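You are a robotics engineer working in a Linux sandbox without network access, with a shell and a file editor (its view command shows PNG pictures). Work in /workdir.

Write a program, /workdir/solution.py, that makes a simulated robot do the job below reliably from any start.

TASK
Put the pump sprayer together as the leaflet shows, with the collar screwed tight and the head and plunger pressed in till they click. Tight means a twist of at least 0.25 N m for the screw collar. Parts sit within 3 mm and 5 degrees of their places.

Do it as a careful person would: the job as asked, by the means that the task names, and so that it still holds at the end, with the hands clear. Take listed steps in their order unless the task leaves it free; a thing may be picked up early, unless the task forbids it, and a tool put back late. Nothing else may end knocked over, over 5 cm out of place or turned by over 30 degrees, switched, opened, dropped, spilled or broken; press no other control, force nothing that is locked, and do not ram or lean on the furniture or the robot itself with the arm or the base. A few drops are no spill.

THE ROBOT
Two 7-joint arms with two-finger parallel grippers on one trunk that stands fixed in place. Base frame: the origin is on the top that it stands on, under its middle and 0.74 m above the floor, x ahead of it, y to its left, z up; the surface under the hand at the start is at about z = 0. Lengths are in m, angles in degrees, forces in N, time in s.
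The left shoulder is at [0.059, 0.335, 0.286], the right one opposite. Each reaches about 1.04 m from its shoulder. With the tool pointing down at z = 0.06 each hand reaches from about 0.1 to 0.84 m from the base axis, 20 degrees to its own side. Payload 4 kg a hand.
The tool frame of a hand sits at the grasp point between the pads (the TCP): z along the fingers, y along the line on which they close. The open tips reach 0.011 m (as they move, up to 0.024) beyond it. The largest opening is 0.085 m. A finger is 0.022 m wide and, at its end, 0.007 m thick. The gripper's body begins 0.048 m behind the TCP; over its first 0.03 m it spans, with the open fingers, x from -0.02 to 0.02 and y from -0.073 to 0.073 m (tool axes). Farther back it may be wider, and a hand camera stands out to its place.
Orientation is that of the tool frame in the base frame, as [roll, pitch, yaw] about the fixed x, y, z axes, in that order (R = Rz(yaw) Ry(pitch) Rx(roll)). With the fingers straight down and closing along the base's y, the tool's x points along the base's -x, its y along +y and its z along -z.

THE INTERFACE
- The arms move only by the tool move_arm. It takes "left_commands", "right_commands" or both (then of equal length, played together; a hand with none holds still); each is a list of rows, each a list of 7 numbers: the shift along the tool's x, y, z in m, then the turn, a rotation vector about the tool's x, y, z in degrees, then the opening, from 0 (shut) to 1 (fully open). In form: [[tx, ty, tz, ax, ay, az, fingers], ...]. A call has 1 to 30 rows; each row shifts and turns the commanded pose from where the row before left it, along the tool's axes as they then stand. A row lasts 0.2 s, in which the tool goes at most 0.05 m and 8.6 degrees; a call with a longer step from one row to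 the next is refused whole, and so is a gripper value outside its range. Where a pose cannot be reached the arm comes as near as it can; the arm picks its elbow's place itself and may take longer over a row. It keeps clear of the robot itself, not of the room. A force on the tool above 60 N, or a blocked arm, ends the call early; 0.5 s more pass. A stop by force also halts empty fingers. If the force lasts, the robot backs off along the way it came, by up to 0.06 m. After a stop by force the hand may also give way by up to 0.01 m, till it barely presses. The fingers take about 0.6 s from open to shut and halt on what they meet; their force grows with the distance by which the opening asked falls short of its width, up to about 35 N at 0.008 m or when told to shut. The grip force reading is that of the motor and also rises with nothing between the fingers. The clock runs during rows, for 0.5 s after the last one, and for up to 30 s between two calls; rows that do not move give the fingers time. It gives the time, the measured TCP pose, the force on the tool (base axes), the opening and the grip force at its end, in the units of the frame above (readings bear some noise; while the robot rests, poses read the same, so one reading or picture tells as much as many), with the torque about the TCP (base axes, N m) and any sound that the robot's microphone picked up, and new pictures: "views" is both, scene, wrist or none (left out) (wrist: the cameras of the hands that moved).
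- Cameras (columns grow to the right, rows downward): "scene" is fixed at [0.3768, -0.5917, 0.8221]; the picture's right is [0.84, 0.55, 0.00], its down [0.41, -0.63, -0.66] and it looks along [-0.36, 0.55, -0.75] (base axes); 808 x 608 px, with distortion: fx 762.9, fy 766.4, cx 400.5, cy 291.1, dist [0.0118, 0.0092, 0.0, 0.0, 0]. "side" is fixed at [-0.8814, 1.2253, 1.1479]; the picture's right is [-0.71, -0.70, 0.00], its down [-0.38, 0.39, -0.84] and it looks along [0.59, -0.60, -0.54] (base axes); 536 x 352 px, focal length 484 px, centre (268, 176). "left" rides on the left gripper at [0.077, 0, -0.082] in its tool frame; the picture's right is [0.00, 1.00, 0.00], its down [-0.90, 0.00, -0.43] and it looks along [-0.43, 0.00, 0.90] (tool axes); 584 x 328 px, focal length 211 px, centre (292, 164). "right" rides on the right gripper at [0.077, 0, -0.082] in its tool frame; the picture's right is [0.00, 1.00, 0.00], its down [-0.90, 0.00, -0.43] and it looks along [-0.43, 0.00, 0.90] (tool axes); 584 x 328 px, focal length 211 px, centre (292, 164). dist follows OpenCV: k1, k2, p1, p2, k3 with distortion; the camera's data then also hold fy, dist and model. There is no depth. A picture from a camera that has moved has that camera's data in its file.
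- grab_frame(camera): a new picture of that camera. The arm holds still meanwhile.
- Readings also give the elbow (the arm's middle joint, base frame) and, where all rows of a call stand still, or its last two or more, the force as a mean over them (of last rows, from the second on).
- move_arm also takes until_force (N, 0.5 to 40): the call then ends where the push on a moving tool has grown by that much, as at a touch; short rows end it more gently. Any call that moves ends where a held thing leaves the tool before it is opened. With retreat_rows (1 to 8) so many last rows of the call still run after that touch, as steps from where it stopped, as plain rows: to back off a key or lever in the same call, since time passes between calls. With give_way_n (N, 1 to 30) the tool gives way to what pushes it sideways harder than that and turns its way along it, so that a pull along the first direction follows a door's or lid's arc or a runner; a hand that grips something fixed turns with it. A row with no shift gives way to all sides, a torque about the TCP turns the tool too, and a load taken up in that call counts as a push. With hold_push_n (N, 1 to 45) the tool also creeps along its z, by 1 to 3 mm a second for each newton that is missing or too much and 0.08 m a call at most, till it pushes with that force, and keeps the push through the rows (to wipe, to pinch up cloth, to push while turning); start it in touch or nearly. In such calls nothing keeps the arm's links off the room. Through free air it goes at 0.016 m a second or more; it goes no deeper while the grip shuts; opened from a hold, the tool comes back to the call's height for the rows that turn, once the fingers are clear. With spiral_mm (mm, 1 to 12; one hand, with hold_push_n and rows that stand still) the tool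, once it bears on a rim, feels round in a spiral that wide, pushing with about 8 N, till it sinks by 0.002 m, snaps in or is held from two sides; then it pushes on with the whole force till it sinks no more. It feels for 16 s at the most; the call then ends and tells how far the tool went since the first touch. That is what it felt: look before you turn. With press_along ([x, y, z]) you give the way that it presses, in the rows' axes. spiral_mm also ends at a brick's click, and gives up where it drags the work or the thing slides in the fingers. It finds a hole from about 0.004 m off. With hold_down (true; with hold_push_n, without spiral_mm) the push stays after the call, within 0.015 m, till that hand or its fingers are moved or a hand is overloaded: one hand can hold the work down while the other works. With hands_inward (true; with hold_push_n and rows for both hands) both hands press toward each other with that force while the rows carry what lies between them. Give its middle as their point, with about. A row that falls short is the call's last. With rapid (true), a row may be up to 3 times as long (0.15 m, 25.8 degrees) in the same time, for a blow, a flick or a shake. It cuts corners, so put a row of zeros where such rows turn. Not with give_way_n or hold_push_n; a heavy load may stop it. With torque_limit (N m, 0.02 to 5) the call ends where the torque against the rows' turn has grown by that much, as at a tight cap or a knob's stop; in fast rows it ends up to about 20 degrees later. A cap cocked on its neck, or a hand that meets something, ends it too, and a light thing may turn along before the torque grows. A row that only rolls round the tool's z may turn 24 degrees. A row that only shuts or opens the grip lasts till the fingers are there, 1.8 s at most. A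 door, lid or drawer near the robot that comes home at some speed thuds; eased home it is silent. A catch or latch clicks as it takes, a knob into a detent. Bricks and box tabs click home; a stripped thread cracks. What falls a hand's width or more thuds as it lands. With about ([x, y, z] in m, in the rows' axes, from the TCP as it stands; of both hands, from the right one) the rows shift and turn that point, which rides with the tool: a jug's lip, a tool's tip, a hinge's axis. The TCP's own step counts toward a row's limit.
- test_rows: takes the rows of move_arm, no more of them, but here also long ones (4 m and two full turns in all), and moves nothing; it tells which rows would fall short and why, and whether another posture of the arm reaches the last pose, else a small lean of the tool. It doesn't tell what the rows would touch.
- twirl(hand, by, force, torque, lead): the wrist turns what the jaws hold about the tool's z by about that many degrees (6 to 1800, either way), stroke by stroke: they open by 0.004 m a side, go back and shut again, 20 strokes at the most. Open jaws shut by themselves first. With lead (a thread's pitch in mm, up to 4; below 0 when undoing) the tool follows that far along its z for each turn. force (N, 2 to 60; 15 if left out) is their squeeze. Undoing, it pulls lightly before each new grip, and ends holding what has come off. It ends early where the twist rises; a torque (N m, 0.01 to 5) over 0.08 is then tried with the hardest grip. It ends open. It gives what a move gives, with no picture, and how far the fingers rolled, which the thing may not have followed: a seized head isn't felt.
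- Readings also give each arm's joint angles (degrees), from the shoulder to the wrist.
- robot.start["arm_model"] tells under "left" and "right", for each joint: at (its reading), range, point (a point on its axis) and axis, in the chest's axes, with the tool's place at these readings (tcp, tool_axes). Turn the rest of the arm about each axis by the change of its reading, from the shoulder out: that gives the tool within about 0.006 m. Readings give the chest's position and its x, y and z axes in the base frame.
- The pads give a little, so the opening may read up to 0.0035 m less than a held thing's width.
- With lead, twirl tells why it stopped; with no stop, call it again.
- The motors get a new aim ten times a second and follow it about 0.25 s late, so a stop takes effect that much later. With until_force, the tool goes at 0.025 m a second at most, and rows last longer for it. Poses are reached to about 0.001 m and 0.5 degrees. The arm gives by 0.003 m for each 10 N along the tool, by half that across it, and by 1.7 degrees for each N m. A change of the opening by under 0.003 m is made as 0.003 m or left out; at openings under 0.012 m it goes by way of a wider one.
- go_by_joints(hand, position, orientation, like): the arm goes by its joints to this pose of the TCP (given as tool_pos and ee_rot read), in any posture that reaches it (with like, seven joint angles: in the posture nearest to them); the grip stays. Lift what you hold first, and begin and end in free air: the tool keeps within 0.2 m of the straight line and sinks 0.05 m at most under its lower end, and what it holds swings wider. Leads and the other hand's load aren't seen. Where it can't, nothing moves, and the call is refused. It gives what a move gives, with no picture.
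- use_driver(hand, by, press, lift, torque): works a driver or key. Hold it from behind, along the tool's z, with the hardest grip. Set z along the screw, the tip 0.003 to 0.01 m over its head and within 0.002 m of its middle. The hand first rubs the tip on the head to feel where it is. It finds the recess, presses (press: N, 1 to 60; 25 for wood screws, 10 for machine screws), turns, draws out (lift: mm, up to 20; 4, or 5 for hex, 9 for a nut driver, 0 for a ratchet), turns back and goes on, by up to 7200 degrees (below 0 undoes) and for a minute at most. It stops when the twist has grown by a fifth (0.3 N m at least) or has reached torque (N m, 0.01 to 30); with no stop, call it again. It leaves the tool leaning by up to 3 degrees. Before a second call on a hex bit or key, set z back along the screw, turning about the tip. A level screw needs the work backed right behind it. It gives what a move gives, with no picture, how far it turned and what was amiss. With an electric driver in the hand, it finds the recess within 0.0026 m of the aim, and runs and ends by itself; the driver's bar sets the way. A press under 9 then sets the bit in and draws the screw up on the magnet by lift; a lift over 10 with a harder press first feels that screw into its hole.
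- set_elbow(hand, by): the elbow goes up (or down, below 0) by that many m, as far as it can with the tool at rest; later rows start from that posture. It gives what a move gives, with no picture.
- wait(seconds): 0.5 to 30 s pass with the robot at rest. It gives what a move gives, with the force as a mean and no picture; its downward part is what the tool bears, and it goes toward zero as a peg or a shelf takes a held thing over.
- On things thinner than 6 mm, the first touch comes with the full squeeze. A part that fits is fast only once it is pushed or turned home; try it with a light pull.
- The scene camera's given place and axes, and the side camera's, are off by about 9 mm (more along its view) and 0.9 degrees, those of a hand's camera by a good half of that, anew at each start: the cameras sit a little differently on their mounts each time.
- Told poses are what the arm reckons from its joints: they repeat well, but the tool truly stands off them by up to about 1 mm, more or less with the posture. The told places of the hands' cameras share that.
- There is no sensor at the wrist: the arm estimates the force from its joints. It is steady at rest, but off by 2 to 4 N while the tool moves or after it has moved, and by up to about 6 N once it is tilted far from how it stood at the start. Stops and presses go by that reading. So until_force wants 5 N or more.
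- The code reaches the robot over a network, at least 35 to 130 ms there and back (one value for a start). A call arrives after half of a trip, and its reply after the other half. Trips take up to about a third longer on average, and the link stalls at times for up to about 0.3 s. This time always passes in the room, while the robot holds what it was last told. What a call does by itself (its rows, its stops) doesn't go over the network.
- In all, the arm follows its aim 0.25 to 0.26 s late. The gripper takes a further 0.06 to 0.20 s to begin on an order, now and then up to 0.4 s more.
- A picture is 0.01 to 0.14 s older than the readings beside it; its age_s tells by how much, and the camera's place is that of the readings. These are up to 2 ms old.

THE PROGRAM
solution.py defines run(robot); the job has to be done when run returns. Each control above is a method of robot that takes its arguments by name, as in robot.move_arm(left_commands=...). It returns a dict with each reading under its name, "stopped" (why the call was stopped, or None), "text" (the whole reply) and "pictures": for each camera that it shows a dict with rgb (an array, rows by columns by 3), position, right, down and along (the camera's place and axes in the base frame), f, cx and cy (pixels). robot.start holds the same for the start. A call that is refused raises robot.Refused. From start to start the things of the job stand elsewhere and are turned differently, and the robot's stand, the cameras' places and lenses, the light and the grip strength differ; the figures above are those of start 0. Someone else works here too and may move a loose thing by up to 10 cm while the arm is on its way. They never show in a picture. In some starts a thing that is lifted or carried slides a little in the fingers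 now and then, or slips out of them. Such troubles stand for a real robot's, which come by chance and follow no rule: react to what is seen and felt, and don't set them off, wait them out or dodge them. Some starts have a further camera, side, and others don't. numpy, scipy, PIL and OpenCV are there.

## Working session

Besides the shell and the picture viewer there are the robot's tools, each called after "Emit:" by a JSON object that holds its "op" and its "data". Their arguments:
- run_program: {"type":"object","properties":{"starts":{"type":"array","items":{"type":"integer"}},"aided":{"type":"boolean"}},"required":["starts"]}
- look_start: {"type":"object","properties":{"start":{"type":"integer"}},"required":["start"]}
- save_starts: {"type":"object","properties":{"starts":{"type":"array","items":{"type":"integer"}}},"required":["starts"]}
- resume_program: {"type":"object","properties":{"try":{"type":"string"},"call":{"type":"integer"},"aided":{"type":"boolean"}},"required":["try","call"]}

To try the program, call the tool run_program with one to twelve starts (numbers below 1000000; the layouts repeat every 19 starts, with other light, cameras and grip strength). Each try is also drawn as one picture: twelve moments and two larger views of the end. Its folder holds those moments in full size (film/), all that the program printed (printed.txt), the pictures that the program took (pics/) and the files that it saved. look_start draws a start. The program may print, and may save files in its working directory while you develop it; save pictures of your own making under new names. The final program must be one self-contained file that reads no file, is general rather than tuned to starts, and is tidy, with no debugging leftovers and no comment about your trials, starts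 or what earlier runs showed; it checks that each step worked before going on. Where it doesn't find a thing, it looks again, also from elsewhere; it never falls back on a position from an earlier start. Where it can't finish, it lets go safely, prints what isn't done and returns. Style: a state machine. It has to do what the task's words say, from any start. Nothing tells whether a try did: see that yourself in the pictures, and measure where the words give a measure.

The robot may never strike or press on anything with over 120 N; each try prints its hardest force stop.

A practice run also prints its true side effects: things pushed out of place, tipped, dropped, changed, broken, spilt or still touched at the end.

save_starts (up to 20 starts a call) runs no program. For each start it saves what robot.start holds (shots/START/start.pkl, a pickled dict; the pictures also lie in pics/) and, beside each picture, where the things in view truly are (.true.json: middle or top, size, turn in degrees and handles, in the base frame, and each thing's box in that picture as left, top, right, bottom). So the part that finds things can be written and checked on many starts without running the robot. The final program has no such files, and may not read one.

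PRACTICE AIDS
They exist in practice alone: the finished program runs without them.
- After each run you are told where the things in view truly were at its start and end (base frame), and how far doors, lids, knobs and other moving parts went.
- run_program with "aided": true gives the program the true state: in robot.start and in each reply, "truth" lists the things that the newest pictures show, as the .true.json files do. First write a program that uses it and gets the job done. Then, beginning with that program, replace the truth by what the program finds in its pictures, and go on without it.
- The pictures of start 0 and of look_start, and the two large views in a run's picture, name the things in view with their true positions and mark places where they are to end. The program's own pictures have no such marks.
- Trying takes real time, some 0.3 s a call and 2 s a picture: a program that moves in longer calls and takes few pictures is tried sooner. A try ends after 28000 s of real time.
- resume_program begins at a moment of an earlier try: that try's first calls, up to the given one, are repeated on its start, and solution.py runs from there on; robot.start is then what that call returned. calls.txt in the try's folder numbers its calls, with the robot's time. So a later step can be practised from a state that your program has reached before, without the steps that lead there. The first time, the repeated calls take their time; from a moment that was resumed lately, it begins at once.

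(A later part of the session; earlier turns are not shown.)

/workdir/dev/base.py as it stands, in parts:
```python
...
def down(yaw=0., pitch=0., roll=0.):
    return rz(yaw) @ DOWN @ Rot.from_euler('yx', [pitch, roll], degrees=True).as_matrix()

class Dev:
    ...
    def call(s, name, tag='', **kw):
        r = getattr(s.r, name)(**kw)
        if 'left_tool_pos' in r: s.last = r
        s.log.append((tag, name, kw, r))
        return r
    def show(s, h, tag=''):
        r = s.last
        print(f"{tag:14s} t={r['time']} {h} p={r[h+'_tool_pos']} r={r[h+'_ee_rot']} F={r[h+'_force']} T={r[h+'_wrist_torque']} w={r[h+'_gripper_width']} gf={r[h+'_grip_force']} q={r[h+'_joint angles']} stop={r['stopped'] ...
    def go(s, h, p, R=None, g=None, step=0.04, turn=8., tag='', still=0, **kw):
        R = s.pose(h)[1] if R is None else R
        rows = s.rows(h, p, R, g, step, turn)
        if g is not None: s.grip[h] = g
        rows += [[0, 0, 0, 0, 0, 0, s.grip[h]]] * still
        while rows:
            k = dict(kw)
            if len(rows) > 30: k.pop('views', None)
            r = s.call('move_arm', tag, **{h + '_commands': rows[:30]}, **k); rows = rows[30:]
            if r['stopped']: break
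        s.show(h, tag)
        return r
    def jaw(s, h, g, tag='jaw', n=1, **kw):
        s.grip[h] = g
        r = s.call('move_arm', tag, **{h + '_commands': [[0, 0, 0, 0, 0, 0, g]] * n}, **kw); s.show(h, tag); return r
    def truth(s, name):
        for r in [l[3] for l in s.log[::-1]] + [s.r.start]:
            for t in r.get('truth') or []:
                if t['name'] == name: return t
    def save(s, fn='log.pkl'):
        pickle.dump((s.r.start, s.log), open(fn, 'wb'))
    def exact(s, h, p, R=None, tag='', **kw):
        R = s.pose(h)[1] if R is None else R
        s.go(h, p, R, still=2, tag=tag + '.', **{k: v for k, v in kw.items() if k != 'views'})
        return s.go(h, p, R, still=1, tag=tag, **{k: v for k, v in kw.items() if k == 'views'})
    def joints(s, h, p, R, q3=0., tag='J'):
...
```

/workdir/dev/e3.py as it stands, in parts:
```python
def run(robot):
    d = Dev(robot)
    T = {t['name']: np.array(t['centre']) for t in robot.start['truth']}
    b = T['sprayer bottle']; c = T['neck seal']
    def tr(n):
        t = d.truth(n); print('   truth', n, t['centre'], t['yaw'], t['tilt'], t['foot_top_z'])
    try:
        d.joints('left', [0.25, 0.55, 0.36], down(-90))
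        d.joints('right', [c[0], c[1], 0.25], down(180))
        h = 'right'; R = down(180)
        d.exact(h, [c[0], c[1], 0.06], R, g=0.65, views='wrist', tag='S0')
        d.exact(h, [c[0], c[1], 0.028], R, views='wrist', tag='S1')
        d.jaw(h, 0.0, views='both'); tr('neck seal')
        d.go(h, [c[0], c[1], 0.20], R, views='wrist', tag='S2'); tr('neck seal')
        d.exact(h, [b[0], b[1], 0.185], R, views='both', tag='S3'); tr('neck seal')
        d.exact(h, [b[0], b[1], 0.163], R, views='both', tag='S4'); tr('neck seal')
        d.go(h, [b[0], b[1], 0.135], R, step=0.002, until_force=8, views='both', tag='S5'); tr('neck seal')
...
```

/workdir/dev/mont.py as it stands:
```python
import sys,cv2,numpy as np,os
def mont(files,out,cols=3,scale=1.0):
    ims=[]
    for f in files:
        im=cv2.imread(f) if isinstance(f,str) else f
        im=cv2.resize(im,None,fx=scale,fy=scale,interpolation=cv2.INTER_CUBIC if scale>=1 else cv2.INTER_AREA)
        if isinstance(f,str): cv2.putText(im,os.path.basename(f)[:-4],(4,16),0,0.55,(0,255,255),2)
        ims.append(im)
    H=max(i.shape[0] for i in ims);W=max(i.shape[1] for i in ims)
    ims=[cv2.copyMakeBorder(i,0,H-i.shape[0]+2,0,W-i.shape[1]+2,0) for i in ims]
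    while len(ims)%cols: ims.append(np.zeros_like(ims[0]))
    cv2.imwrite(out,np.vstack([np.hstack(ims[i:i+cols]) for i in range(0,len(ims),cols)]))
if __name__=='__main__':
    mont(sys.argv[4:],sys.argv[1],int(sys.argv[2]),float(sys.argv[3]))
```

View /workdir/v/m.png

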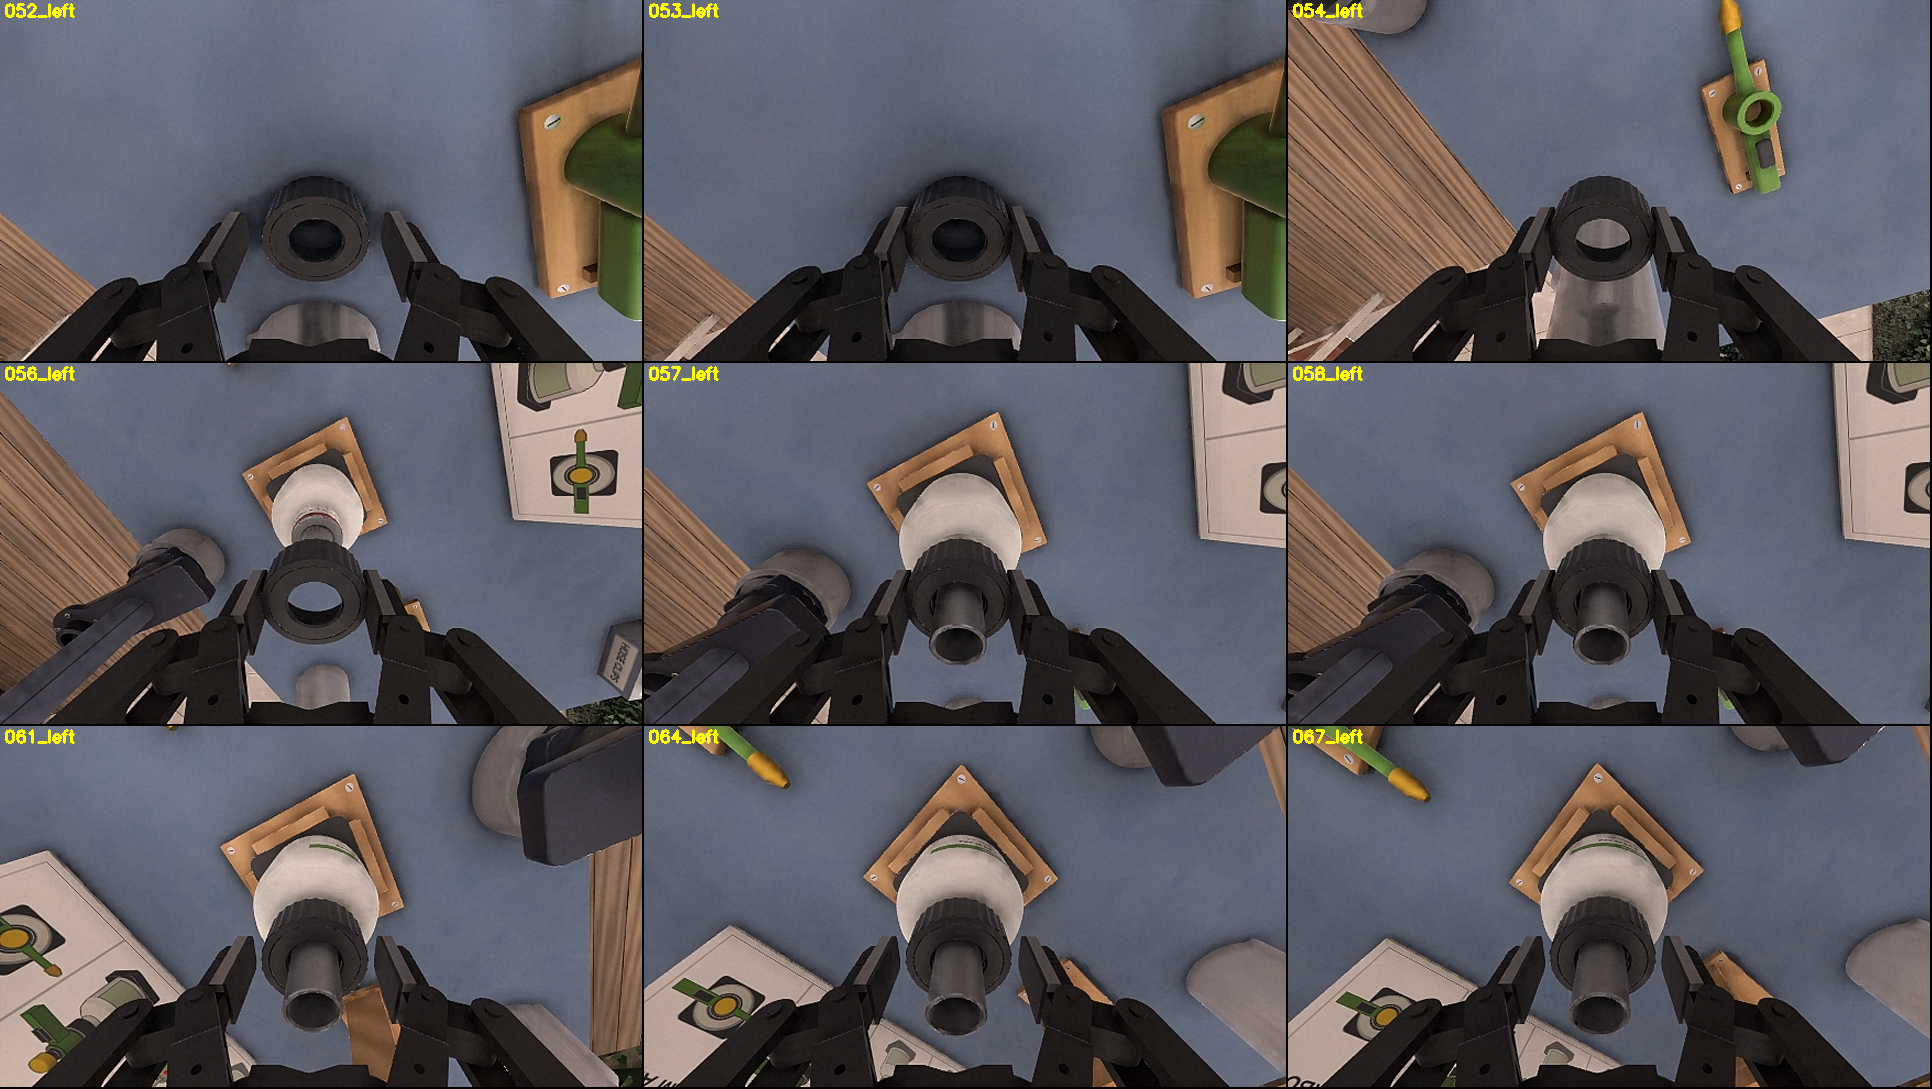

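```bash
cd /workdir; cat > dev/e5.py <<'E'
def run(robot):
    d = Dev(robot)
    d.grip = {'left': 0.76, 'right': 0.65}
    b = np.array([0.21, 0, 0]); c = np.array([0.25, -0.25, 0])
    def tr(n):
        t = d.truth(n); print('   truth', n, t['centre'], t['yaw'], t['tilt'], t['foot_top_z'])
    def push(h, f, n=8, **kw):
        d.call('move_arm', **{h + '_commands': [[0, 0, 0, 0, 0, 0, d.grip[h]]] * n}, hold_push_n=f, **kw); d.show(h, 'push')
    try:
        h = 'left'; R = down(-90); n = 'sprayer head'
        d.go(h, [b[0], b[1], 0.22], tag='H0')
        d.go(h, [b[0], b[1], 0.22], R, views='both', tag='H0')
        d.go(h, [c[0], c[1], 0.22], R, tag='H0')
        d.go(h, [c[0], c[1], 0.09], down(-135), still=2, views='wrist', tag='H1')
        d.go(h, [c[0], c[1], 0.09], down(-180), still=2, views='wrist', tag='H1')
        d.go(h, [c[0], c[1], 0.09], R, still=2, views='both', tag='H1')
        d.exact(h, [c[0], c[1], 0.04], R, views='wrist', tag='H2')
        d.jaw(h, 0.0, views='both'); tr(n)
        d.go(h, [c[0], c[1], 0.24], R, views='wrist', tag='H3'); tr(n)
        d.exact(h, [b[0], b[1], 0.212], R, views='both', tag='H4'); tr(n)
        d.go(h, [b[0], b[1], 0.16], R, step=0.003, until_force=8, views='both', tag='H5'); tr(n)
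        push(h, 10, views='wrist'); tr(n)
        push(h, 20, views='wrist'); tr(n)
        push(h, 30, views='wrist'); tr(n)
        d.jaw(h, 0.65, views='wrist'); tr(n)
        d.go(h, [b[0], b[1], 0.22], R, views='both', tag='H6'); tr(n)
        c = np.array([0.23, 0.21]); n = 'pump plunger'
        d.go(h, [c[0], c[1], 0.24], R, tag='P0')
        d.exact(h, [c[0], c[1], 0.19], R, views='wrist', tag='P1')
        d.exact(h, [c[0], c[1], 0.162], R, views='wrist', tag='P2')
        d.jaw(h, 0.0, views='both'); tr(n)
        d.go(h, [c[0], c[1], 0.33], R, step=0.02, views='both', tag='P3'); tr(n)
        d.exact(h, [b[0], b[1], 0.31], R, views='both', tag='P4'); tr(n)
        d.go(h, [b[0], b[1], 0.25], R, step=0.003, until_force=8, views='both', tag='P5'); tr(n)
        d.go(h, [b[0], b[1], 0.17], R, step=0.004, until_force=8, views='both', tag='P6'); tr(n)
        push(h, 10, views='wrist'); tr(n)
        push(h, 20, views='wrist'); tr(n)
        push(h, 30, views='wrist'); tr(n)
        d.jaw(h, 0.65, views='wrist'); tr(n)
        d.go(h, [b[0], b[1], 0.25], R, views='both', tag='P7'); tr(n)
    finally:
        d.save()
E
cat dev/base.py dev/kin.py dev/e5.py > solution.py
```

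```text
(no output)
```

Emit:
{"op": "resume_program", "data": {"try": "runs/006_start10", "call": 50, "aided": true}}

```text
start 10: the program ran to its end; ended at 255 s after 35 calls; force stops 0; side effects: pump bottle tipped; picture: runs/007_start10/film.png
truly, at the start (base frame, m): neck seal middle [0.139, 0.11, 0.006], turned -58.0 degrees; pump barrel middle [0.23, 0.27, 0.092], turned -90.0 degrees; screw collar middle [0.11, -0.227, 0.011], turned -52.0 degrees; sprayer head middle [0.25, -0.248, 0.025], turned -90.0 degrees; pump plunger middle [0.23, 0.21, 0.099], turned -90.0 degrees; sprayer leaflet middle [0.531, 0.068, 0.133], turned -90.0 degrees; sprayer bottle middle [0.21, 0.0, 0.069], turned -90.0 degrees; glass polish tub middle [0.58, 0.52, 0.045], turned -72.0 degrees
truly, at the end (base frame, m): pump barrel middle [0.205, 0.085, 0.079], turned -123.0 degrees; screw collar middle [0.205, 0.119, 0.086], turned -30.0 degrees; sprayer head middle [0.25, -0.248, 0.025], turned -90.0 degrees; pump plunger middle [0.23, 0.21, 0.099], turned -90.0 degrees; sprayer bottle middle [0.206, 0.06, 0.074], turned -116.0 degrees; sprayer leaflet middle [0.531, 0.068, 0.133], turned -90.0 degrees
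of reach, approached as far as the arm can': 'row 1 (row 1: joint 3, 7 at its end (1 is at the shoulder); short by 0.029 m and 4.0 degrees)'}
   truth pump plunger [0.23, 0.21, 0.099] -90.0 0 [0.04, 0.158]
P5             t=244.9 left p=[0.2072, 0.0043, 0.1509] r=[170.6, 2.0, 106.2] F=[0.3, 1.6, -1.9] T=[-0.22, 0.0, -0.01] w=0.0 gf=24.7 q=[-105.4, -17.9, -173.9, 119.1, 11.3, 40.9, 176.4] stop=None {'left hand out of reach, approached as far as the arm can': 'row 3 (row 3: joint 3, 7 at its end (1 is at the shoulder); short by 0.004 m and 1.0 degrees)'}
   truth pump plunger [0.23, 0.21, 0.099] -90.0 0 [0.04, 0.158]
P6             t=245.7 left p=[0.2058, 0.0046, 0.1508] r=[170.6, 1.9, 105.7] F=[0.3, 1.5, -1.9] T=[-0.19, 0.05, -0.03] w=0.0 gf=24.7 q=[-105.5, -17.8, -174.3, 119.3, 11.5, 40.8, 176.5] stop=None {'left hand out of reach, approached as far as the arm can': 'row 1 (row 1: joint 3, 7 at its end (1 is at the shoulder); short by 0.004 m and 4.0 degrees)'}
   truth pump plunger [0.23, 0.21, 0.099] -90.0 0 [0.04, 0.158]
push           t=247.9 left p=[0.209, 0.0008, 0.1416] r=[170.7, 2.5, 105.6] F=[0.0, -3.6, 10.2] T=[0.02, 0.16, 0.08] w=0.0 gf=24.7 q=[-105.9, -19.1, -174.2, 119.8, 11.5, 38.4, 176.6] stop=None 
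   truth pump plunger [0.23, 0.21, 0.099] -90.0 0 [0.04, 0.158]
push           t=250.1 left p=[0.2108, -0.0042, 0.1377] r=[170.4, 3.2, 105.7] F=[1.2, -8.4, 20.2] T=[-0.15, 0.53, -0.04] w=0.0 gf=24.8 q=[-105.4, -19.8, -173.7, 119.9, 11.9, 36.9, 176.0] stop=None 
   truth pump plunger [0.23, 0.21, 0.099] -90.0 0 [0.04, 0.158]
push           t=252.2 left p=[0.2132, -0.0106, 0.1336] r=[170.5, 4.2, 105.7] F=[1.6, -15.1, 29.5] T=[-0.33, 0.65, 0.03] w=0.0 gf=25.2 q=[-105.4, -20.4, -173.5, 120.0, 11.8, 35.2, 176.0] stop=None 
   truth pump plunger [0.23, 0.21, 0.099] -90.0 0 [0.04, 0.158]
jaw            t=254.4 left p=[0.2135, -0.0113, 0.1346] r=[170.5, 4.2, 105.7] F=[2.1, 1.4, 0.8] T=[-0.05, 0.43, -0.02] w=0.0549 gf=0.0 q=[-105.1, -20.4, -173.2, 119.7, 11.5, 35.5, 176.2] stop=None 
   truth pump plunger [0.23, 0.21, 0.099] -90.0 0 [0.04, 0.158]
P7             t=255.3 left p=[0.2105, -0.0068, 0.1387] r=[170.2, 1.9, 105.2] F=[2.0, 1.8, 0.7] T=[-0.12, 0.42, 0.0] w=0.0549 gf=0.0 q=[-106.0, -20.5, -175.0, 118.3, 12.5, 39.1, 175.6] stop=None {'left hand out of reach, approached as far as the arm can': 'row 1 (row 1: joint 3, 7 at its end (1 is at the shoulder); short by 0.022 m and 6.0 degrees)'}
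   truth pump plunger [0.23, 0.21, 0.099] -90.0 0 [0.04, 0.158]
```

```bash
cd /workdir; cut -c1-420 runs/007_start10/printed.txt | sed 's/q=\[[^]]*\]//'
```

```text
H0             t=210.7 left p=[0.2102, 0.0002, 0.2195] r=[180.0, 0.3, -140.8] F=[1.8, 0.0, 0.5] T=[0.09, 0.32, 0.07] w=0.0645 gf=0.0  stop=None 
H0             t=214.3 left p=[0.2094, -0.0009, 0.22] r=[179.4, -0.2, 123.6] F=[2.5, 0.1, -0.3] T=[0.03, 0.47, 0.06] w=0.0645 gf=0.0  stop=None {'left hand out of reach, approached as far as the arm can': 'row 13 (row 13: joint 3, 7 at its end (1 is at the shoulder); short by 0.001 m and 3.0 degrees)'}
H0             t=215.1 left p=[0.2095, -0.0147, 0.22] r=[179.0, -0.1, 122.3] F=[1.6, 0.7, 0.0] T=[0.02, 0.39, 0.12] w=0.0645 gf=0.0  stop=None {'left hand out of reach, approached as far as the arm can': 'row 1 (row 1: joint 3, 7 at its end (1 is at the shoulder); short by 0.022 m and 3.0 degrees)'}
H1             t=215.8 left p=[0.2097, -0.019, 0.2183] r=[178.5, -0.2, 121.3] F=[2.0, 0.6, -0.5] T=[0.06, 0.4, 0.14] w=0.0645 gf=0.1  stop=None {'left hand out of reach, approached as far as the arm can': 'row 1 (row 1: joint 3, 7 at its end (1 is at the shoulder); short by 0.022 m and 7.0 degrees)'}
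H1             t=216.6 left p=[0.2079, -0.021, 0.2172] r=[178.5, 0.1, 120.5] F=[2.4, 0.1, -0.9] T=[0.11, 0.5, 0.08] w=0.0645 gf=0.2  stop=None {'left hand out of reach, approached as far as the arm can': 'row 1 (row 1: joint 3, 7 at its end (1 is at the shoulder); short by 0.014 m and 7.0 degrees)'}
H1             t=217.4 left p=[0.21, -0.0387, 0.208] r=[177.8, 0.2, 119.0] F=[1.8, 2.7, -0.1] T=[-0.27, 0.33, 0.11] w=0.0645 gf=0.1  stop=None {'left hand out of reach, approached as far as the arm can': 'row 1 (row 1: joint 3, 7 at its end (1 is at the shoulder); short by 0.019 m and 3.0 degrees)'}
H2.            t=218.2 left p=[0.2109, -0.0533, 0.196] r=[177.1, 0.1, 117.4] F=[2.1, 0.2, 0.1] T=[0.03, 0.38, -0.01] w=0.0645 gf=0.1  stop=None {'left hand out of reach, approached as far as the arm can': 'row 1 (row 1: joint 3, 7 at its end (1 is at the shoulder); short by 0.019 m and 3.0 degrees)'}
H2             t=218.9 left p=[0.2115, -0.0639, 0.1892] r=[176.6, 0.1, 116.4] F=[1.2, 0.7, -0.9] T=[-0.05, 0.23, 0.12] w=0.0645 gf=0.0  stop=None {'left hand out of reach, approached as far as the arm can': 'row 1 (row 1: joint 3, 7 at its end (1 is at the shoulder); short by 0.024 m and 3.0 degrees)'}
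jaw            t=220.3 left p=[0.2113, -0.0639, 0.1881] r=[176.6, 0.1, 116.4] F=[1.1, 0.9, -0.8] T=[-0.09, 0.21, 0.13] w=0.0 gf=18.1  stop=None 
   truth sprayer head [0.25, -0.248, 0.025] -90.0 0 [0.009, 0.04]
H3             t=221.1 left p=[0.2116, -0.0738, 0.1906] r=[176.0, 0.4, 115.4] F=[1.7, 1.5, -1.6] T=[-0.19, 0.33, 0.17] w=0.0 gf=17.8  stop=None {'left hand out of reach, approached as far as the arm can': 'row 1 (row 1: joint 3, 7 at its end (1 is at the shoulder); short by 0.03 m and 5.0 degrees)'}
   truth sprayer head [0.25, -0.248, 0.025] -90.0 0 [0.009, 0.04]
H4.            t=221.8 left p=[0.2109, -0.0716, 0.1919] r=[176.0, 0.4, 114.9] F=[2.4, 0.3, -1.3] T=[-0.04, 0.42, 0.15] w=0.0 gf=19.1  stop=None {'left hand out of reach, approached as far as the arm can': 'row 1 (row 1: joint 3, 7 at its end (1 is at the shoulder); short by 0.017 m and 6.0 degrees)'}
H4             t=222.6 left p=[0.2092, -0.0694, 0.1921] r=[175.5, 0.3, 114.4] F=[2.1, 0.4, -0.7] T=[-0.07, 0.31, 0.14] w=0.0 gf=18.8  stop=None {'left hand out of reach, approached as far as the arm can': 'row 1 (row 1: joint 3, 7 at its end (1 is at the shoulder); short by 0.017 m and 6.0 degrees)'}
   truth sprayer head [0.25, -0.248, 0.025] -90.0 0 [0.009, 0.04]
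H5             t=223.6 left p=[0.2083, -0.0673, 0.1909] r=[175.5, 0.3, 113.9] F=[1.8, 0.1, -1.0] T=[-0.04, 0.32, 0.14] w=0.0 gf=18.3  stop=None {'left hand out of reach, approached as far as the arm can': 'row 2 (row 2: joint 3, 7 at its end (1 is at the shoulder); short by 0.003 m and 1.0 degrees)'}
   truth sprayer head [0.25, -0.248, 0.025] -90.0 0 [0.009, 0.04]
push           t=225.9 left p=[0.2107, -0.0661, 0.156] r=[175.5, 0.3, 113.9] F=[2.9, 0.6, 0.6] T=[-0.04, 0.49, 0.05] w=0.0 gf=18.4  stop=None 
   truth sprayer head [0.25, -0.248, 0.025] -90.0 0 [0.009, 0.04]
push           t=228.1 left p=[0.2146, -0.0648, 0.1089] r=[175.5, 0.2, 113.9] F=[2.5, 1.4, 1.8] T=[-0.23, 0.43, 0.06] w=0.0 gf=18.5  stop=None 
   truth sprayer head [0.25, -0.248, 0.025] -90.0 0 [0.009, 0.04]
push           t=230.2 left p=[0.2183, -0.0642, 0.0612] r=[175.3, 0.6, 113.9] F=[1.8, 0.7, 0.3] T=[0.01, 0.4, 0.13] w=0.0 gf=17.8  stop=None 
   truth sprayer head [0.25, -0.248, 0.025] -90.0 0 [0.009, 0.04]
jaw            t=231.6 left p=[0.2182, -0.0642, 0.0614] r=[175.3, 0.7, 113.9] F=[1.9, 0.8, 0.2] T=[-0.01, 0.41, 0.13] w=0.0555 gf=0.0  stop=None 
   truth sprayer head [0.25, -0.248, 0.025] -90.0 0 [0.009, 0.04]
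H6             t=232.4 left p=[0.2162, -0.0603, 0.0717] r=[174.9, 0.5, 112.9] F=[2.9, 0.3, -1.7] T=[0.07, 0.47, 0.11] w=0.0555 gf=0.2  stop=None {'left hand out of reach, approached as far as the arm can': 'row 1 (row 1: joint 3, 7 at its end (1 is at the shoulder); short by 0.023 m and 4.0 degrees)'}
   truth sprayer head [0.25, -0.248, 0.025] -90.0 0 [0.009, 0.04]
P0             t=233.2 left p=[0.2166, -0.0477, 0.0832] r=[174.0, 1.3, 111.3] F=[4.5, -8.5, -1.8] T=[0.14, 0.38, -0.06] w=0.0555 gf=0.0  stop=None {'left hand out of reach, approached as far as the arm can': 'row 1 (row 1: joint 3, 7 at its end (1 is at the shoulder); short by 0.021 m and 2.0 degrees)'}
P1.            t=234.0 left p=[0.2175, -0.0345, 0.096] r=[172.9, 2.0, 110.1] F=[8.6, -11.5, 9.3] T=[0.22, 0.18, -0.33] w=0.0564 gf=2.6  stop=None {'left hand out of reach, approached as far as the arm can': 'row 1 (row 1: joint 3, 7 at its end (1 is at the shoulder); short by 0.021 m and 3.0 degrees)'}
P1             t=235.3 left p=[0.2192, -0.0247, 0.1033] r=[172.5, 2.0, 109.5] F=[11.2, -11.8, 13.2] T=[0.09, -0.09, -0.22] w=0.0508 gf=14.8  stop=None {'left hand out of reach, approached as far as the arm can': 'row 1 (row 1: joint 3, 7 at its end (1 is at the shoulder); short by 0.025 m and 3.0 degrees)'}
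P2.            t=236.4 left p=[0.217, -0.016, 0.1084] r=[172.9, 2.7, 109.4] F=[2.9, -1.3, 2.0] T=[-0.01, 0.36, -0.07] w=0.0527 gf=1.8  stop=stopped in row 2 (left hand): the held thing left the tool; the commanded pose is now the measured one {'left hand out of reach, approached as far as the arm can': 'row 1 (row 1: joint 3, 7 at its end (1 is at the shoulder); short
P2             t=237.7 left p=[0.2157, -0.0097, 0.1119] r=[172.7, 3.0, 109.2] F=[2.2, -5.2, 6.0] T=[0.08, 0.52, 0.22] w=0.0561 gf=1.0  stop=None {'left hand out of reach, approached as far as the arm can': 'row 1 (row 1: joint 3, 7 at its end (1 is at the shoulder); short by 0.029 m and 3.0 degrees)'}
jaw            t=239.4 left p=[0.2158, -0.0171, 0.1193] r=[172.6, 4.1, 108.5] F=[-1.0, -11.0, 17.3] T=[-0.12, 1.17, 0.12] w=0.0161 gf=13.4  stop=None 
   truth pump plunger [0.23, 0.21, 0.099] -90.0 0 [0.04, 0.158]
P3             t=240.3 left p=[0.2157, -0.0005, 0.131] r=[171.5, 3.6, 108.2] F=[2.3, -6.9, 18.4] T=[-0.18, 0.19, -0.03] w=0.0009 gf=5.0  stop=None {'left hand out of reach, approached as far as the arm can': 'row 2 (row 2: joint 3, 7 at its end (1 is at the shoulder); short by 0.02 m and 2.0 degrees)'}
   truth pump plunger [0.23, 0.21, 0.099] -90.0 0 [0.04, 0.158]
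P4.            t=241.8 left p=[0.2122, 0.0061, 0.1355] r=[171.2, 2.1, 107.6] F=[1.9, 1.0, 1.4] T=[-0.27, 0.32, -0.06] w=0.0 gf=24.7  stop=stopped in row 2 (left hand): the held thing left the tool; the commanded pose is now the measured one {'left hand out of reach, approached as far as the arm can': 'row 1 (row 1: joint 3, 7 at its end (1 is at the shoulder); short 
P4             t=242.6 left p=[0.2108, 0.0067, 0.1402] r=[171.1, 2.2, 107.2] F=[1.9, 2.1, -1.2] T=[-0.22, 0.29, -0.02] w=0.0 gf=24.9  stop=None {'left hand out of reach, approached as far as the arm can': 'row 1 (row 1: joint 3, 7 at its end (1 is at the shoulder); short by 0.029 m and 4.0 degrees)'}
   truth pump plunger [0.23, 0.21, 0.099] -90.0 0 [0.04, 0.158]
P5             t=244.9 left p=[0.2072, 0.0043, 0.1509] r=[170.6, 2.0, 106.2] F=[0.3, 1.6, -1.9] T=[-0.22, 0.0, -0.01] w=0.0 gf=24.7  stop=None {'left hand out of reach, approached as far as the arm can': 'row 3 (row 3: joint 3, 7 at its end (1 is at the shoulder); short by 0.004 m and 1.0 degrees)'}
   truth pump plunger [0.23, 0.21, 0.099] -90.0 0 [0.04, 0.158]
P6             t=245.7 left p=[0.2058, 0.0046, 0.1508] r=[170.6, 1.9, 105.7] F=[0.3, 1.5, -1.9] T=[-0.19, 0.05, -0.03] w=0.0 gf=24.7  stop=None {'left hand out of reach, approached as far as the arm can': 'row 1 (row 1: joint 3, 7 at its end (1 is at the shoulder); short by 0.004 m and 4.0 degrees)'}
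   truth pump plunger [0.23, 0.21, 0.099] -90.0 0 [0.04, 0.158]
push           t=247.9 left p=[0.209, 0.0008, 0.1416] r=[170.7, 2.5, 105.6] F=[0.0, -3.6, 10.2] T=[0.02, 0.16, 0.08] w=0.0 gf=24.7  stop=None 
   truth pump plunger [0.23, 0.21, 0.099] -90.0 0 [0.04, 0.158]
push           t=250.1 left p=[0.2108, -0.0042, 0.1377] r=[170.4, 3.2, 105.7] F=[1.2, -8.4, 20.2] T=[-0.15, 0.53, -0.04] w=0.0 gf=24.8  stop=None 
   truth pump plunger [0.23, 0.21, 0.099] -90.0 0 [0.04, 0.158]
push           t=252.2 left p=[0.2132, -0.0106, 0.1336] r=[170.5, 4.2, 105.7] F=[1.6, -15.1, 29.5] T=[-0.33, 0.65, 0.03] w=0.0 gf=25.2  stop=None 
   truth pump plunger [0.23, 0.21, 0.099] -90.0 0 [0.04, 0.158]
jaw            t=254.4 left p=[0.2135, -0.0113, 0.1346] r=[170.5, 4.2, 105.7] F=[2.1, 1.4, 0.8] T=[-0.05, 0.43, -0.02] w=0.0549 gf=0.0  stop=None 
   truth pump plunger [0.23, 0.21, 0.099] -90.0 0 [0.04, 0.158]
P7             t=255.3 left p=[0.2105, -0.0068, 0.1387] r=[170.2, 1.9, 105.2] F=[2.0, 1.8, 0.7] T=[-0.12, 0.42, 0.0] w=0.0549 gf=0.0  stop=None {'left hand out of reach, approached as far as the arm can': 'row 1 (row 1: joint 3, 7 at its end (1 is at the shoulder); short by 0.022 m and 6.0 degrees)'}
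   truth pump plunger [0.23, 0.21, 0.099] -90.0 0 [0.04, 0.158]
```

```bash
cd /workdir; python3 - <<'E'
s=open('/workdir/dev/base.py').read()
s=s.replace("""        s.show(h, tag)
        return r
    def jaw""","""        s.show(h, tag)
        if any('out of reach' in k for k in r): raise RuntimeError('short')
        return r
    def jaw""")
open('/workdir/dev/base.py','w').write(s)
s=open('/workdir/dev/e5.py').read()
s=s.replace("d.go(h, [b[0], b[1], 0.22], R, views='both', tag='H0')","d.go(h, [b[0], b[1], 0.3], tag='H0'); d.joints(h, [b[0], b[1], 0.3], R, tag='H0')")
s=s.replace("""d.go(h, [c[0], c[1], 0.09], down(-135), still=2, views='wrist', tag='H1')
        d.go(h, [c[0], c[1], 0.09], down(-180), still=2, views='wrist', tag='H1')""","""d.go(h, [c[0], c[1], 0.12], down(-135), still=2, views='wrist', tag='H1')
        d.go(h, [c[0], c[1], 0.09], down(-180), still=2, views='wrist', tag='H1')""")
s=s.replace("R = down(-90); n = 'sprayer head'","R = down(90); n = 'sprayer head'").replace("down(-135)","down(135)").replace("down(-180)","down(180)")
s=s.replace("d.go(h, [c[0], c[1], 0.24], R, tag='P0')","R = down(180); d.go(h, [b[0], b[1], 0.3], tag='P0'); d.joints(h, [c[0], c[1], 0.3], R, tag='P0')")
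open('/workdir/dev/e5.py','w').write(s)
E
cat dev/base.py dev/kin.py dev/e5.py > solution.py
```

```text
(no output)
```

Emit:
{"op": "resume_program", "data": {"try": "runs/006_start10", "call": 50, "aided": true}}

```text
start 10: the program ran to its end; ended at 278 s after 36 calls; force stops 0; side effects: none; picture: runs/008_start10/film.png
truly, at the start (base frame, m): neck seal middle [0.139, 0.11, 0.006], turned -58.0 degrees; pump barrel middle [0.23, 0.27, 0.092], turned -90.0 degrees; screw collar middle [0.11, -0.227, 0.011], turned -52.0 degrees; sprayer head middle [0.25, -0.248, 0.025], turned -90.0 degrees; pump plunger middle [0.23, 0.21, 0.099], turned -90.0 degrees; sprayer leaflet middle [0.531, 0.068, 0.133], turned -90.0 degrees; sprayer bottle middle [0.21, 0.0, 0.069], turned -90.0 degrees; glass polish tub middle [0.58, 0.52, 0.045], turned -72.0 degrees
truly, at the end (base frame, m): pump barrel middle [0.21, -0.001, 0.095], turned -92.0 degrees; screw collar middle [0.21, 0.0, 0.13], turned -66.0 degrees; sprayer head middle [0.21, 0.001, 0.156], turned -90.0 degrees; pump plunger middle [0.21, -0.001, 0.142], turned -83.0 degrees; sprayer bottle middle [0.21, 0.0, 0.069], turned -90.0 degrees; sprayer leaflet middle [0.531, 0.068, 0.133], turned -90.0 degrees
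one 
   truth pump plunger [0.23, 0.211, 0.268] -90.0 0 [0.209, 0.327]
P4.            t=259.4 left p=[0.2092, -0.0, 0.3093] r=[179.9, -0.2, 0.0] F=[2.2, 2.4, -0.7] T=[-0.27, 0.39, 0.03] w=0.0341 gf=31.1 q=[47.2, 9.1, -21.6, 96.9, 3.6, 74.5, -69.5] stop=None 
P4             t=260.3 left p=[0.2106, -0.0002, 0.3105] r=[-179.8, 0.1, 0.0] F=[0.5, 1.9, -0.2] T=[-0.16, 0.11, -0.04] w=0.0341 gf=30.7 q=[47.1, 9.5, -21.5, 96.2, 3.6, 75.2, -69.2] stop=None 
   truth pump plunger [0.211, 0.0, 0.247] -90.0 0 [0.188, 0.306]
P5             t=265.1 left p=[0.2103, -0.0001, 0.2496] r=[179.6, 0.2, 0.0] F=[2.3, 1.1, -1.1] T=[-0.17, 0.38, 0.1] w=0.0341 gf=30.5 q=[47.3, 12.2, -21.4, 104.9, 4.6, 63.5, -70.3] stop=None 
   truth pump plunger [0.21, 0.0, 0.187] -90.0 1 [0.127, 0.246]
P6             t=268.3 left p=[0.2099, -0.0011, 0.2052] r=[-180.0, -0.1, 0.0] F=[1.1, 0.8, 0.3] T=[-0.07, 0.25, 0.18] w=0.0335 gf=30.5 q=[48.8, 15.8, -20.8, 109.7, 6.9, 55.6, -72.8] stop=stopped in row 13 (left hand): the force on the tool changed by as much as was asked; the commanded pose now lies on the row's line, as far along as the tool got 
   truth pump plunger [0.21, -0.001, 0.143] -83.0 0 [0.084, 0.202]
push           t=270.5 left p=[0.2101, -0.0012, 0.205] r=[179.9, -0.2, -0.1] F=[-1.0, 1.7, 10.3] T=[0.0, 0.31, 0.18] w=0.0335 gf=30.5 q=[48.7, 15.8, -20.9, 109.8, 6.9, 55.4, -72.7] stop=None 
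   truth pump plunger [0.21, -0.001, 0.143] -83.0 0 [0.084, 0.202]
push           t=272.7 left p=[0.2096, -0.0012, 0.2037] r=[-180.0, -0.3, -0.1] F=[-2.2, 4.0, 21.0] T=[0.16, 0.27, 0.16] w=0.0335 gf=30.9 q=[49.0, 15.9, -20.8, 109.9, 7.1, 55.3, -73.0] stop=None {'heard': 'snap'}
   truth pump plunger [0.21, -0.001, 0.142] -83.0 0 [0.083, 0.201]
push           t=274.9 left p=[0.2095, -0.0015, 0.2036] r=[179.9, -0.3, -0.1] F=[-3.0, 6.2, 29.6] T=[0.16, 0.29, 0.15] w=0.0335 gf=30.8 q=[49.0, 15.8, -20.8, 110.0, 7.1, 55.2, -73.1] stop=None 
   truth pump plunger [0.21, -0.001, 0.142] -83.0 0 [0.083, 0.201]
jaw            t=276.6 left p=[0.2094, -0.0012, 0.2036] r=[179.9, -0.3, -0.1] F=[1.7, 0.0, 0.0] T=[0.08, 0.3, 0.09] w=0.0549 gf=0.1 q=[49.1, 15.8, -20.8, 110.0, 7.1, 55.2, -73.1] stop=None 
   truth pump plunger [0.21, -0.001, 0.142] -83.0 0 [0.083, 0.201]
P7             t=277.6 left p=[0.2114, 0.001, 0.2375] r=[179.9, 0.3, 0.0] F=[0.0, 2.1, -1.8] T=[-0.15, 0.09, 0.16] w=0.0549 gf=0.0 q=[47.5, 13.1, -21.1, 106.2, 5.0, 61.6, -70.5] stop=None 
   truth pump plunger [0.21, -0.001, 0.142] -83.0 0 [0.083, 0.201]
```

```bash
cd /workdir; cut -c1-420 runs/008_start10/printed.txt | sed 's/q=\[[^]]*\]//' | head -32
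```

```text
H0             t=210.7 left p=[0.2102, 0.0001, 0.2195] r=[180.0, 0.3, -140.8] F=[1.8, 0.0, 0.5] T=[0.09, 0.32, 0.07] w=0.0645 gf=0.0  stop=None 
H0             t=211.8 left p=[0.2109, -0.0001, 0.3005] r=[180.0, 0.3, -140.8] F=[1.6, 0.6, -1.7] T=[0.02, 0.32, 0.09] w=0.0645 gf=0.1  stop=None 
like [65.3  8.5 -0.  98.6 -0.  72.9 24.7]
refused it found no way there; nothing moved
H0             t=214.0 left p=[0.2503, -0.25, 0.2188] r=[179.9, 0.1, -89.6] F=[1.9, 0.9, -0.6] T=[-0.13, 0.51, 0.12] w=0.0645 gf=0.0  stop=None 
H1             t=216.2 left p=[0.2494, -0.2489, 0.1205] r=[-179.9, 0.2, -45.2] F=[2.2, 0.4, -0.3] T=[0.08, 0.41, 0.15] w=0.0645 gf=0.1  stop=None 
H1             t=218.3 left p=[0.2505, -0.2513, 0.0897] r=[179.9, 0.0, -0.3] F=[1.5, 0.4, 1.6] T=[-0.09, 0.29, 0.05] w=0.0645 gf=0.0  stop=None 
H1             t=221.7 left p=[0.2497, -0.2495, 0.09] r=[-179.8, 0.0, -89.6] F=[2.8, 1.0, -0.4] T=[-0.16, 0.41, 0.13] w=0.0645 gf=0.1  stop=None 
H2.            t=223.1 left p=[0.2501, -0.2501, 0.0398] r=[179.9, 0.0, -90.0] F=[1.8, 1.3, -2.1] T=[-0.18, 0.25, 0.03] w=0.0645 gf=0.1  stop=None 
H2             t=224.1 left p=[0.2501, -0.2501, 0.0398] r=[179.9, 0.0, -90.1] F=[1.8, 1.2, -2.2] T=[-0.17, 0.25, 0.04] w=0.0645 gf=0.1  stop=None 
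jaw            t=225.2 left p=[0.2501, -0.2501, 0.0397] r=[179.9, 0.0, -90.1] F=[2.2, 1.4, -2.4] T=[-0.21, 0.3, 0.04] w=0.0381 gf=31.1  stop=None 
   truth sprayer head [0.25, -0.248, 0.025] -90.0 0 [0.009, 0.04]
H3             t=227.0 left p=[0.2495, -0.2492, 0.2406] r=[-179.9, 0.0, -90.0] F=[1.8, 1.9, -2.2] T=[-0.26, 0.33, -0.1] w=0.0381 gf=30.4  stop=None 
   truth sprayer head [0.249, -0.247, 0.225] -90.0 0 [0.21, 0.241]
H4.            t=229.4 left p=[0.2099, -0.0007, 0.2112] r=[-179.9, 0.0, -90.0] F=[3.7, 0.9, 0.0] T=[-0.02, 0.55, 0.21] w=0.0381 gf=30.6  stop=None 
H4             t=230.4 left p=[0.2104, 0.0001, 0.2123] r=[-179.9, -0.1, -90.0] F=[4.0, 0.7, -0.4] T=[0.0, 0.63, 0.18] w=0.0381 gf=31.1  stop=None 
   truth sprayer head [0.21, 0.002, 0.197] -90.0 0 [0.181, 0.213]
H5             t=233.0 left p=[0.2098, -0.0004, 0.1895] r=[-180.0, -0.1, -90.0] F=[2.9, 0.8, -0.8] T=[-0.11, 0.52, 0.09] w=0.0381 gf=30.7  stop=stopped in row 10 (left hand): the force on the tool changed by as much as was asked; the commanded pose now lies on the row's line, as far along as the tool got 
   truth sprayer head [0.21, 0.001, 0.174] -90.0 0 [0.159, 0.19]
push           t=235.2 left p=[0.21, -0.0003, 0.1835] r=[180.0, -0.3, -90.1] F=[0.2, 1.4, 7.8] T=[-0.04, 0.39, 0.05] w=0.0381 gf=30.6  stop=None 
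   truth sprayer head [0.21, 0.002, 0.168] -90.0 0 [0.153, 0.184]
push           t=237.3 left p=[0.2104, -0.0004, 0.1783] r=[180.0, -0.1, -90.1] F=[-2.2, 2.9, 11.5] T=[-0.02, 0.26, 0.09] w=0.0381 gf=31.0  stop=None 
   truth sprayer head [0.21, 0.002, 0.163] -90.0 1 [0.146, 0.18]
push           t=239.5 left p=[0.2103, -0.0011, 0.1655] r=[179.9, -0.5, -90.1] F=[-4.5, 2.7, 23.4] T=[-0.13, 0.32, 0.12] w=0.0381 gf=31.0  stop=None {'heard': 'snap'}
   truth sprayer head [0.21, 0.001, 0.156] -90.0 1 [0.139, 0.173]
jaw            t=241.2 left p=[0.2102, -0.001, 0.1656] r=[179.9, -0.5, -90.2] F=[0.9, 1.7, -0.7] T=[-0.2, 0.21, 0.12] w=0.0561 gf=0.1  stop=None 
   truth sprayer head [0.21, 0.002, 0.156] -90.0 1 [0.14, 0.173]
H6             t=242.1 left p=[0.2099, 0.0011, 0.2101] r=[-180.0, 0.5, -89.9] F=[1.3, 2.6, -0.7] T=[-0.22, 0.31, 0.02] w=0.0561 gf=0.1  stop=None 
   truth sprayer head [0.21, 0.002, 0.156] -90.0 1 [0.14, 0.173]
P0             t=243.4 left p=[0.2101, -0.0004, 0.2998] r=[-180.0, 0.5, -89.8] F=[0.2, 0.6, -2.8] T=[0.0, 0.09, -0.02] w=0.0561 gf=0.1  stop=None 
like [ 34.8 -12.9   0.  118.9  -0.   74.  -34.8]
P0             t=248.9 left p=[0.23, 0.2096, 0.2997] r=[179.8, -0.2, -0.3] F=[2.7, -0.3, 0.5] T=[-0.07, 0.51, 0.0] w=0.0561 gf=0.1  stop=None 
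```

```bash
cd /workdir; P=runs/008_start10/pics; ls $P/*_left.png | wc -l; python3 dev/mont.py v/m.png 3 1.1 $(ls $P/*_left.png | tail -n 23 | sed -n '1p;2p;3p;4p;7p;8p;12p;13p;14p;16p;17p;18p;19p;20p;23p')
```

```text
26
```

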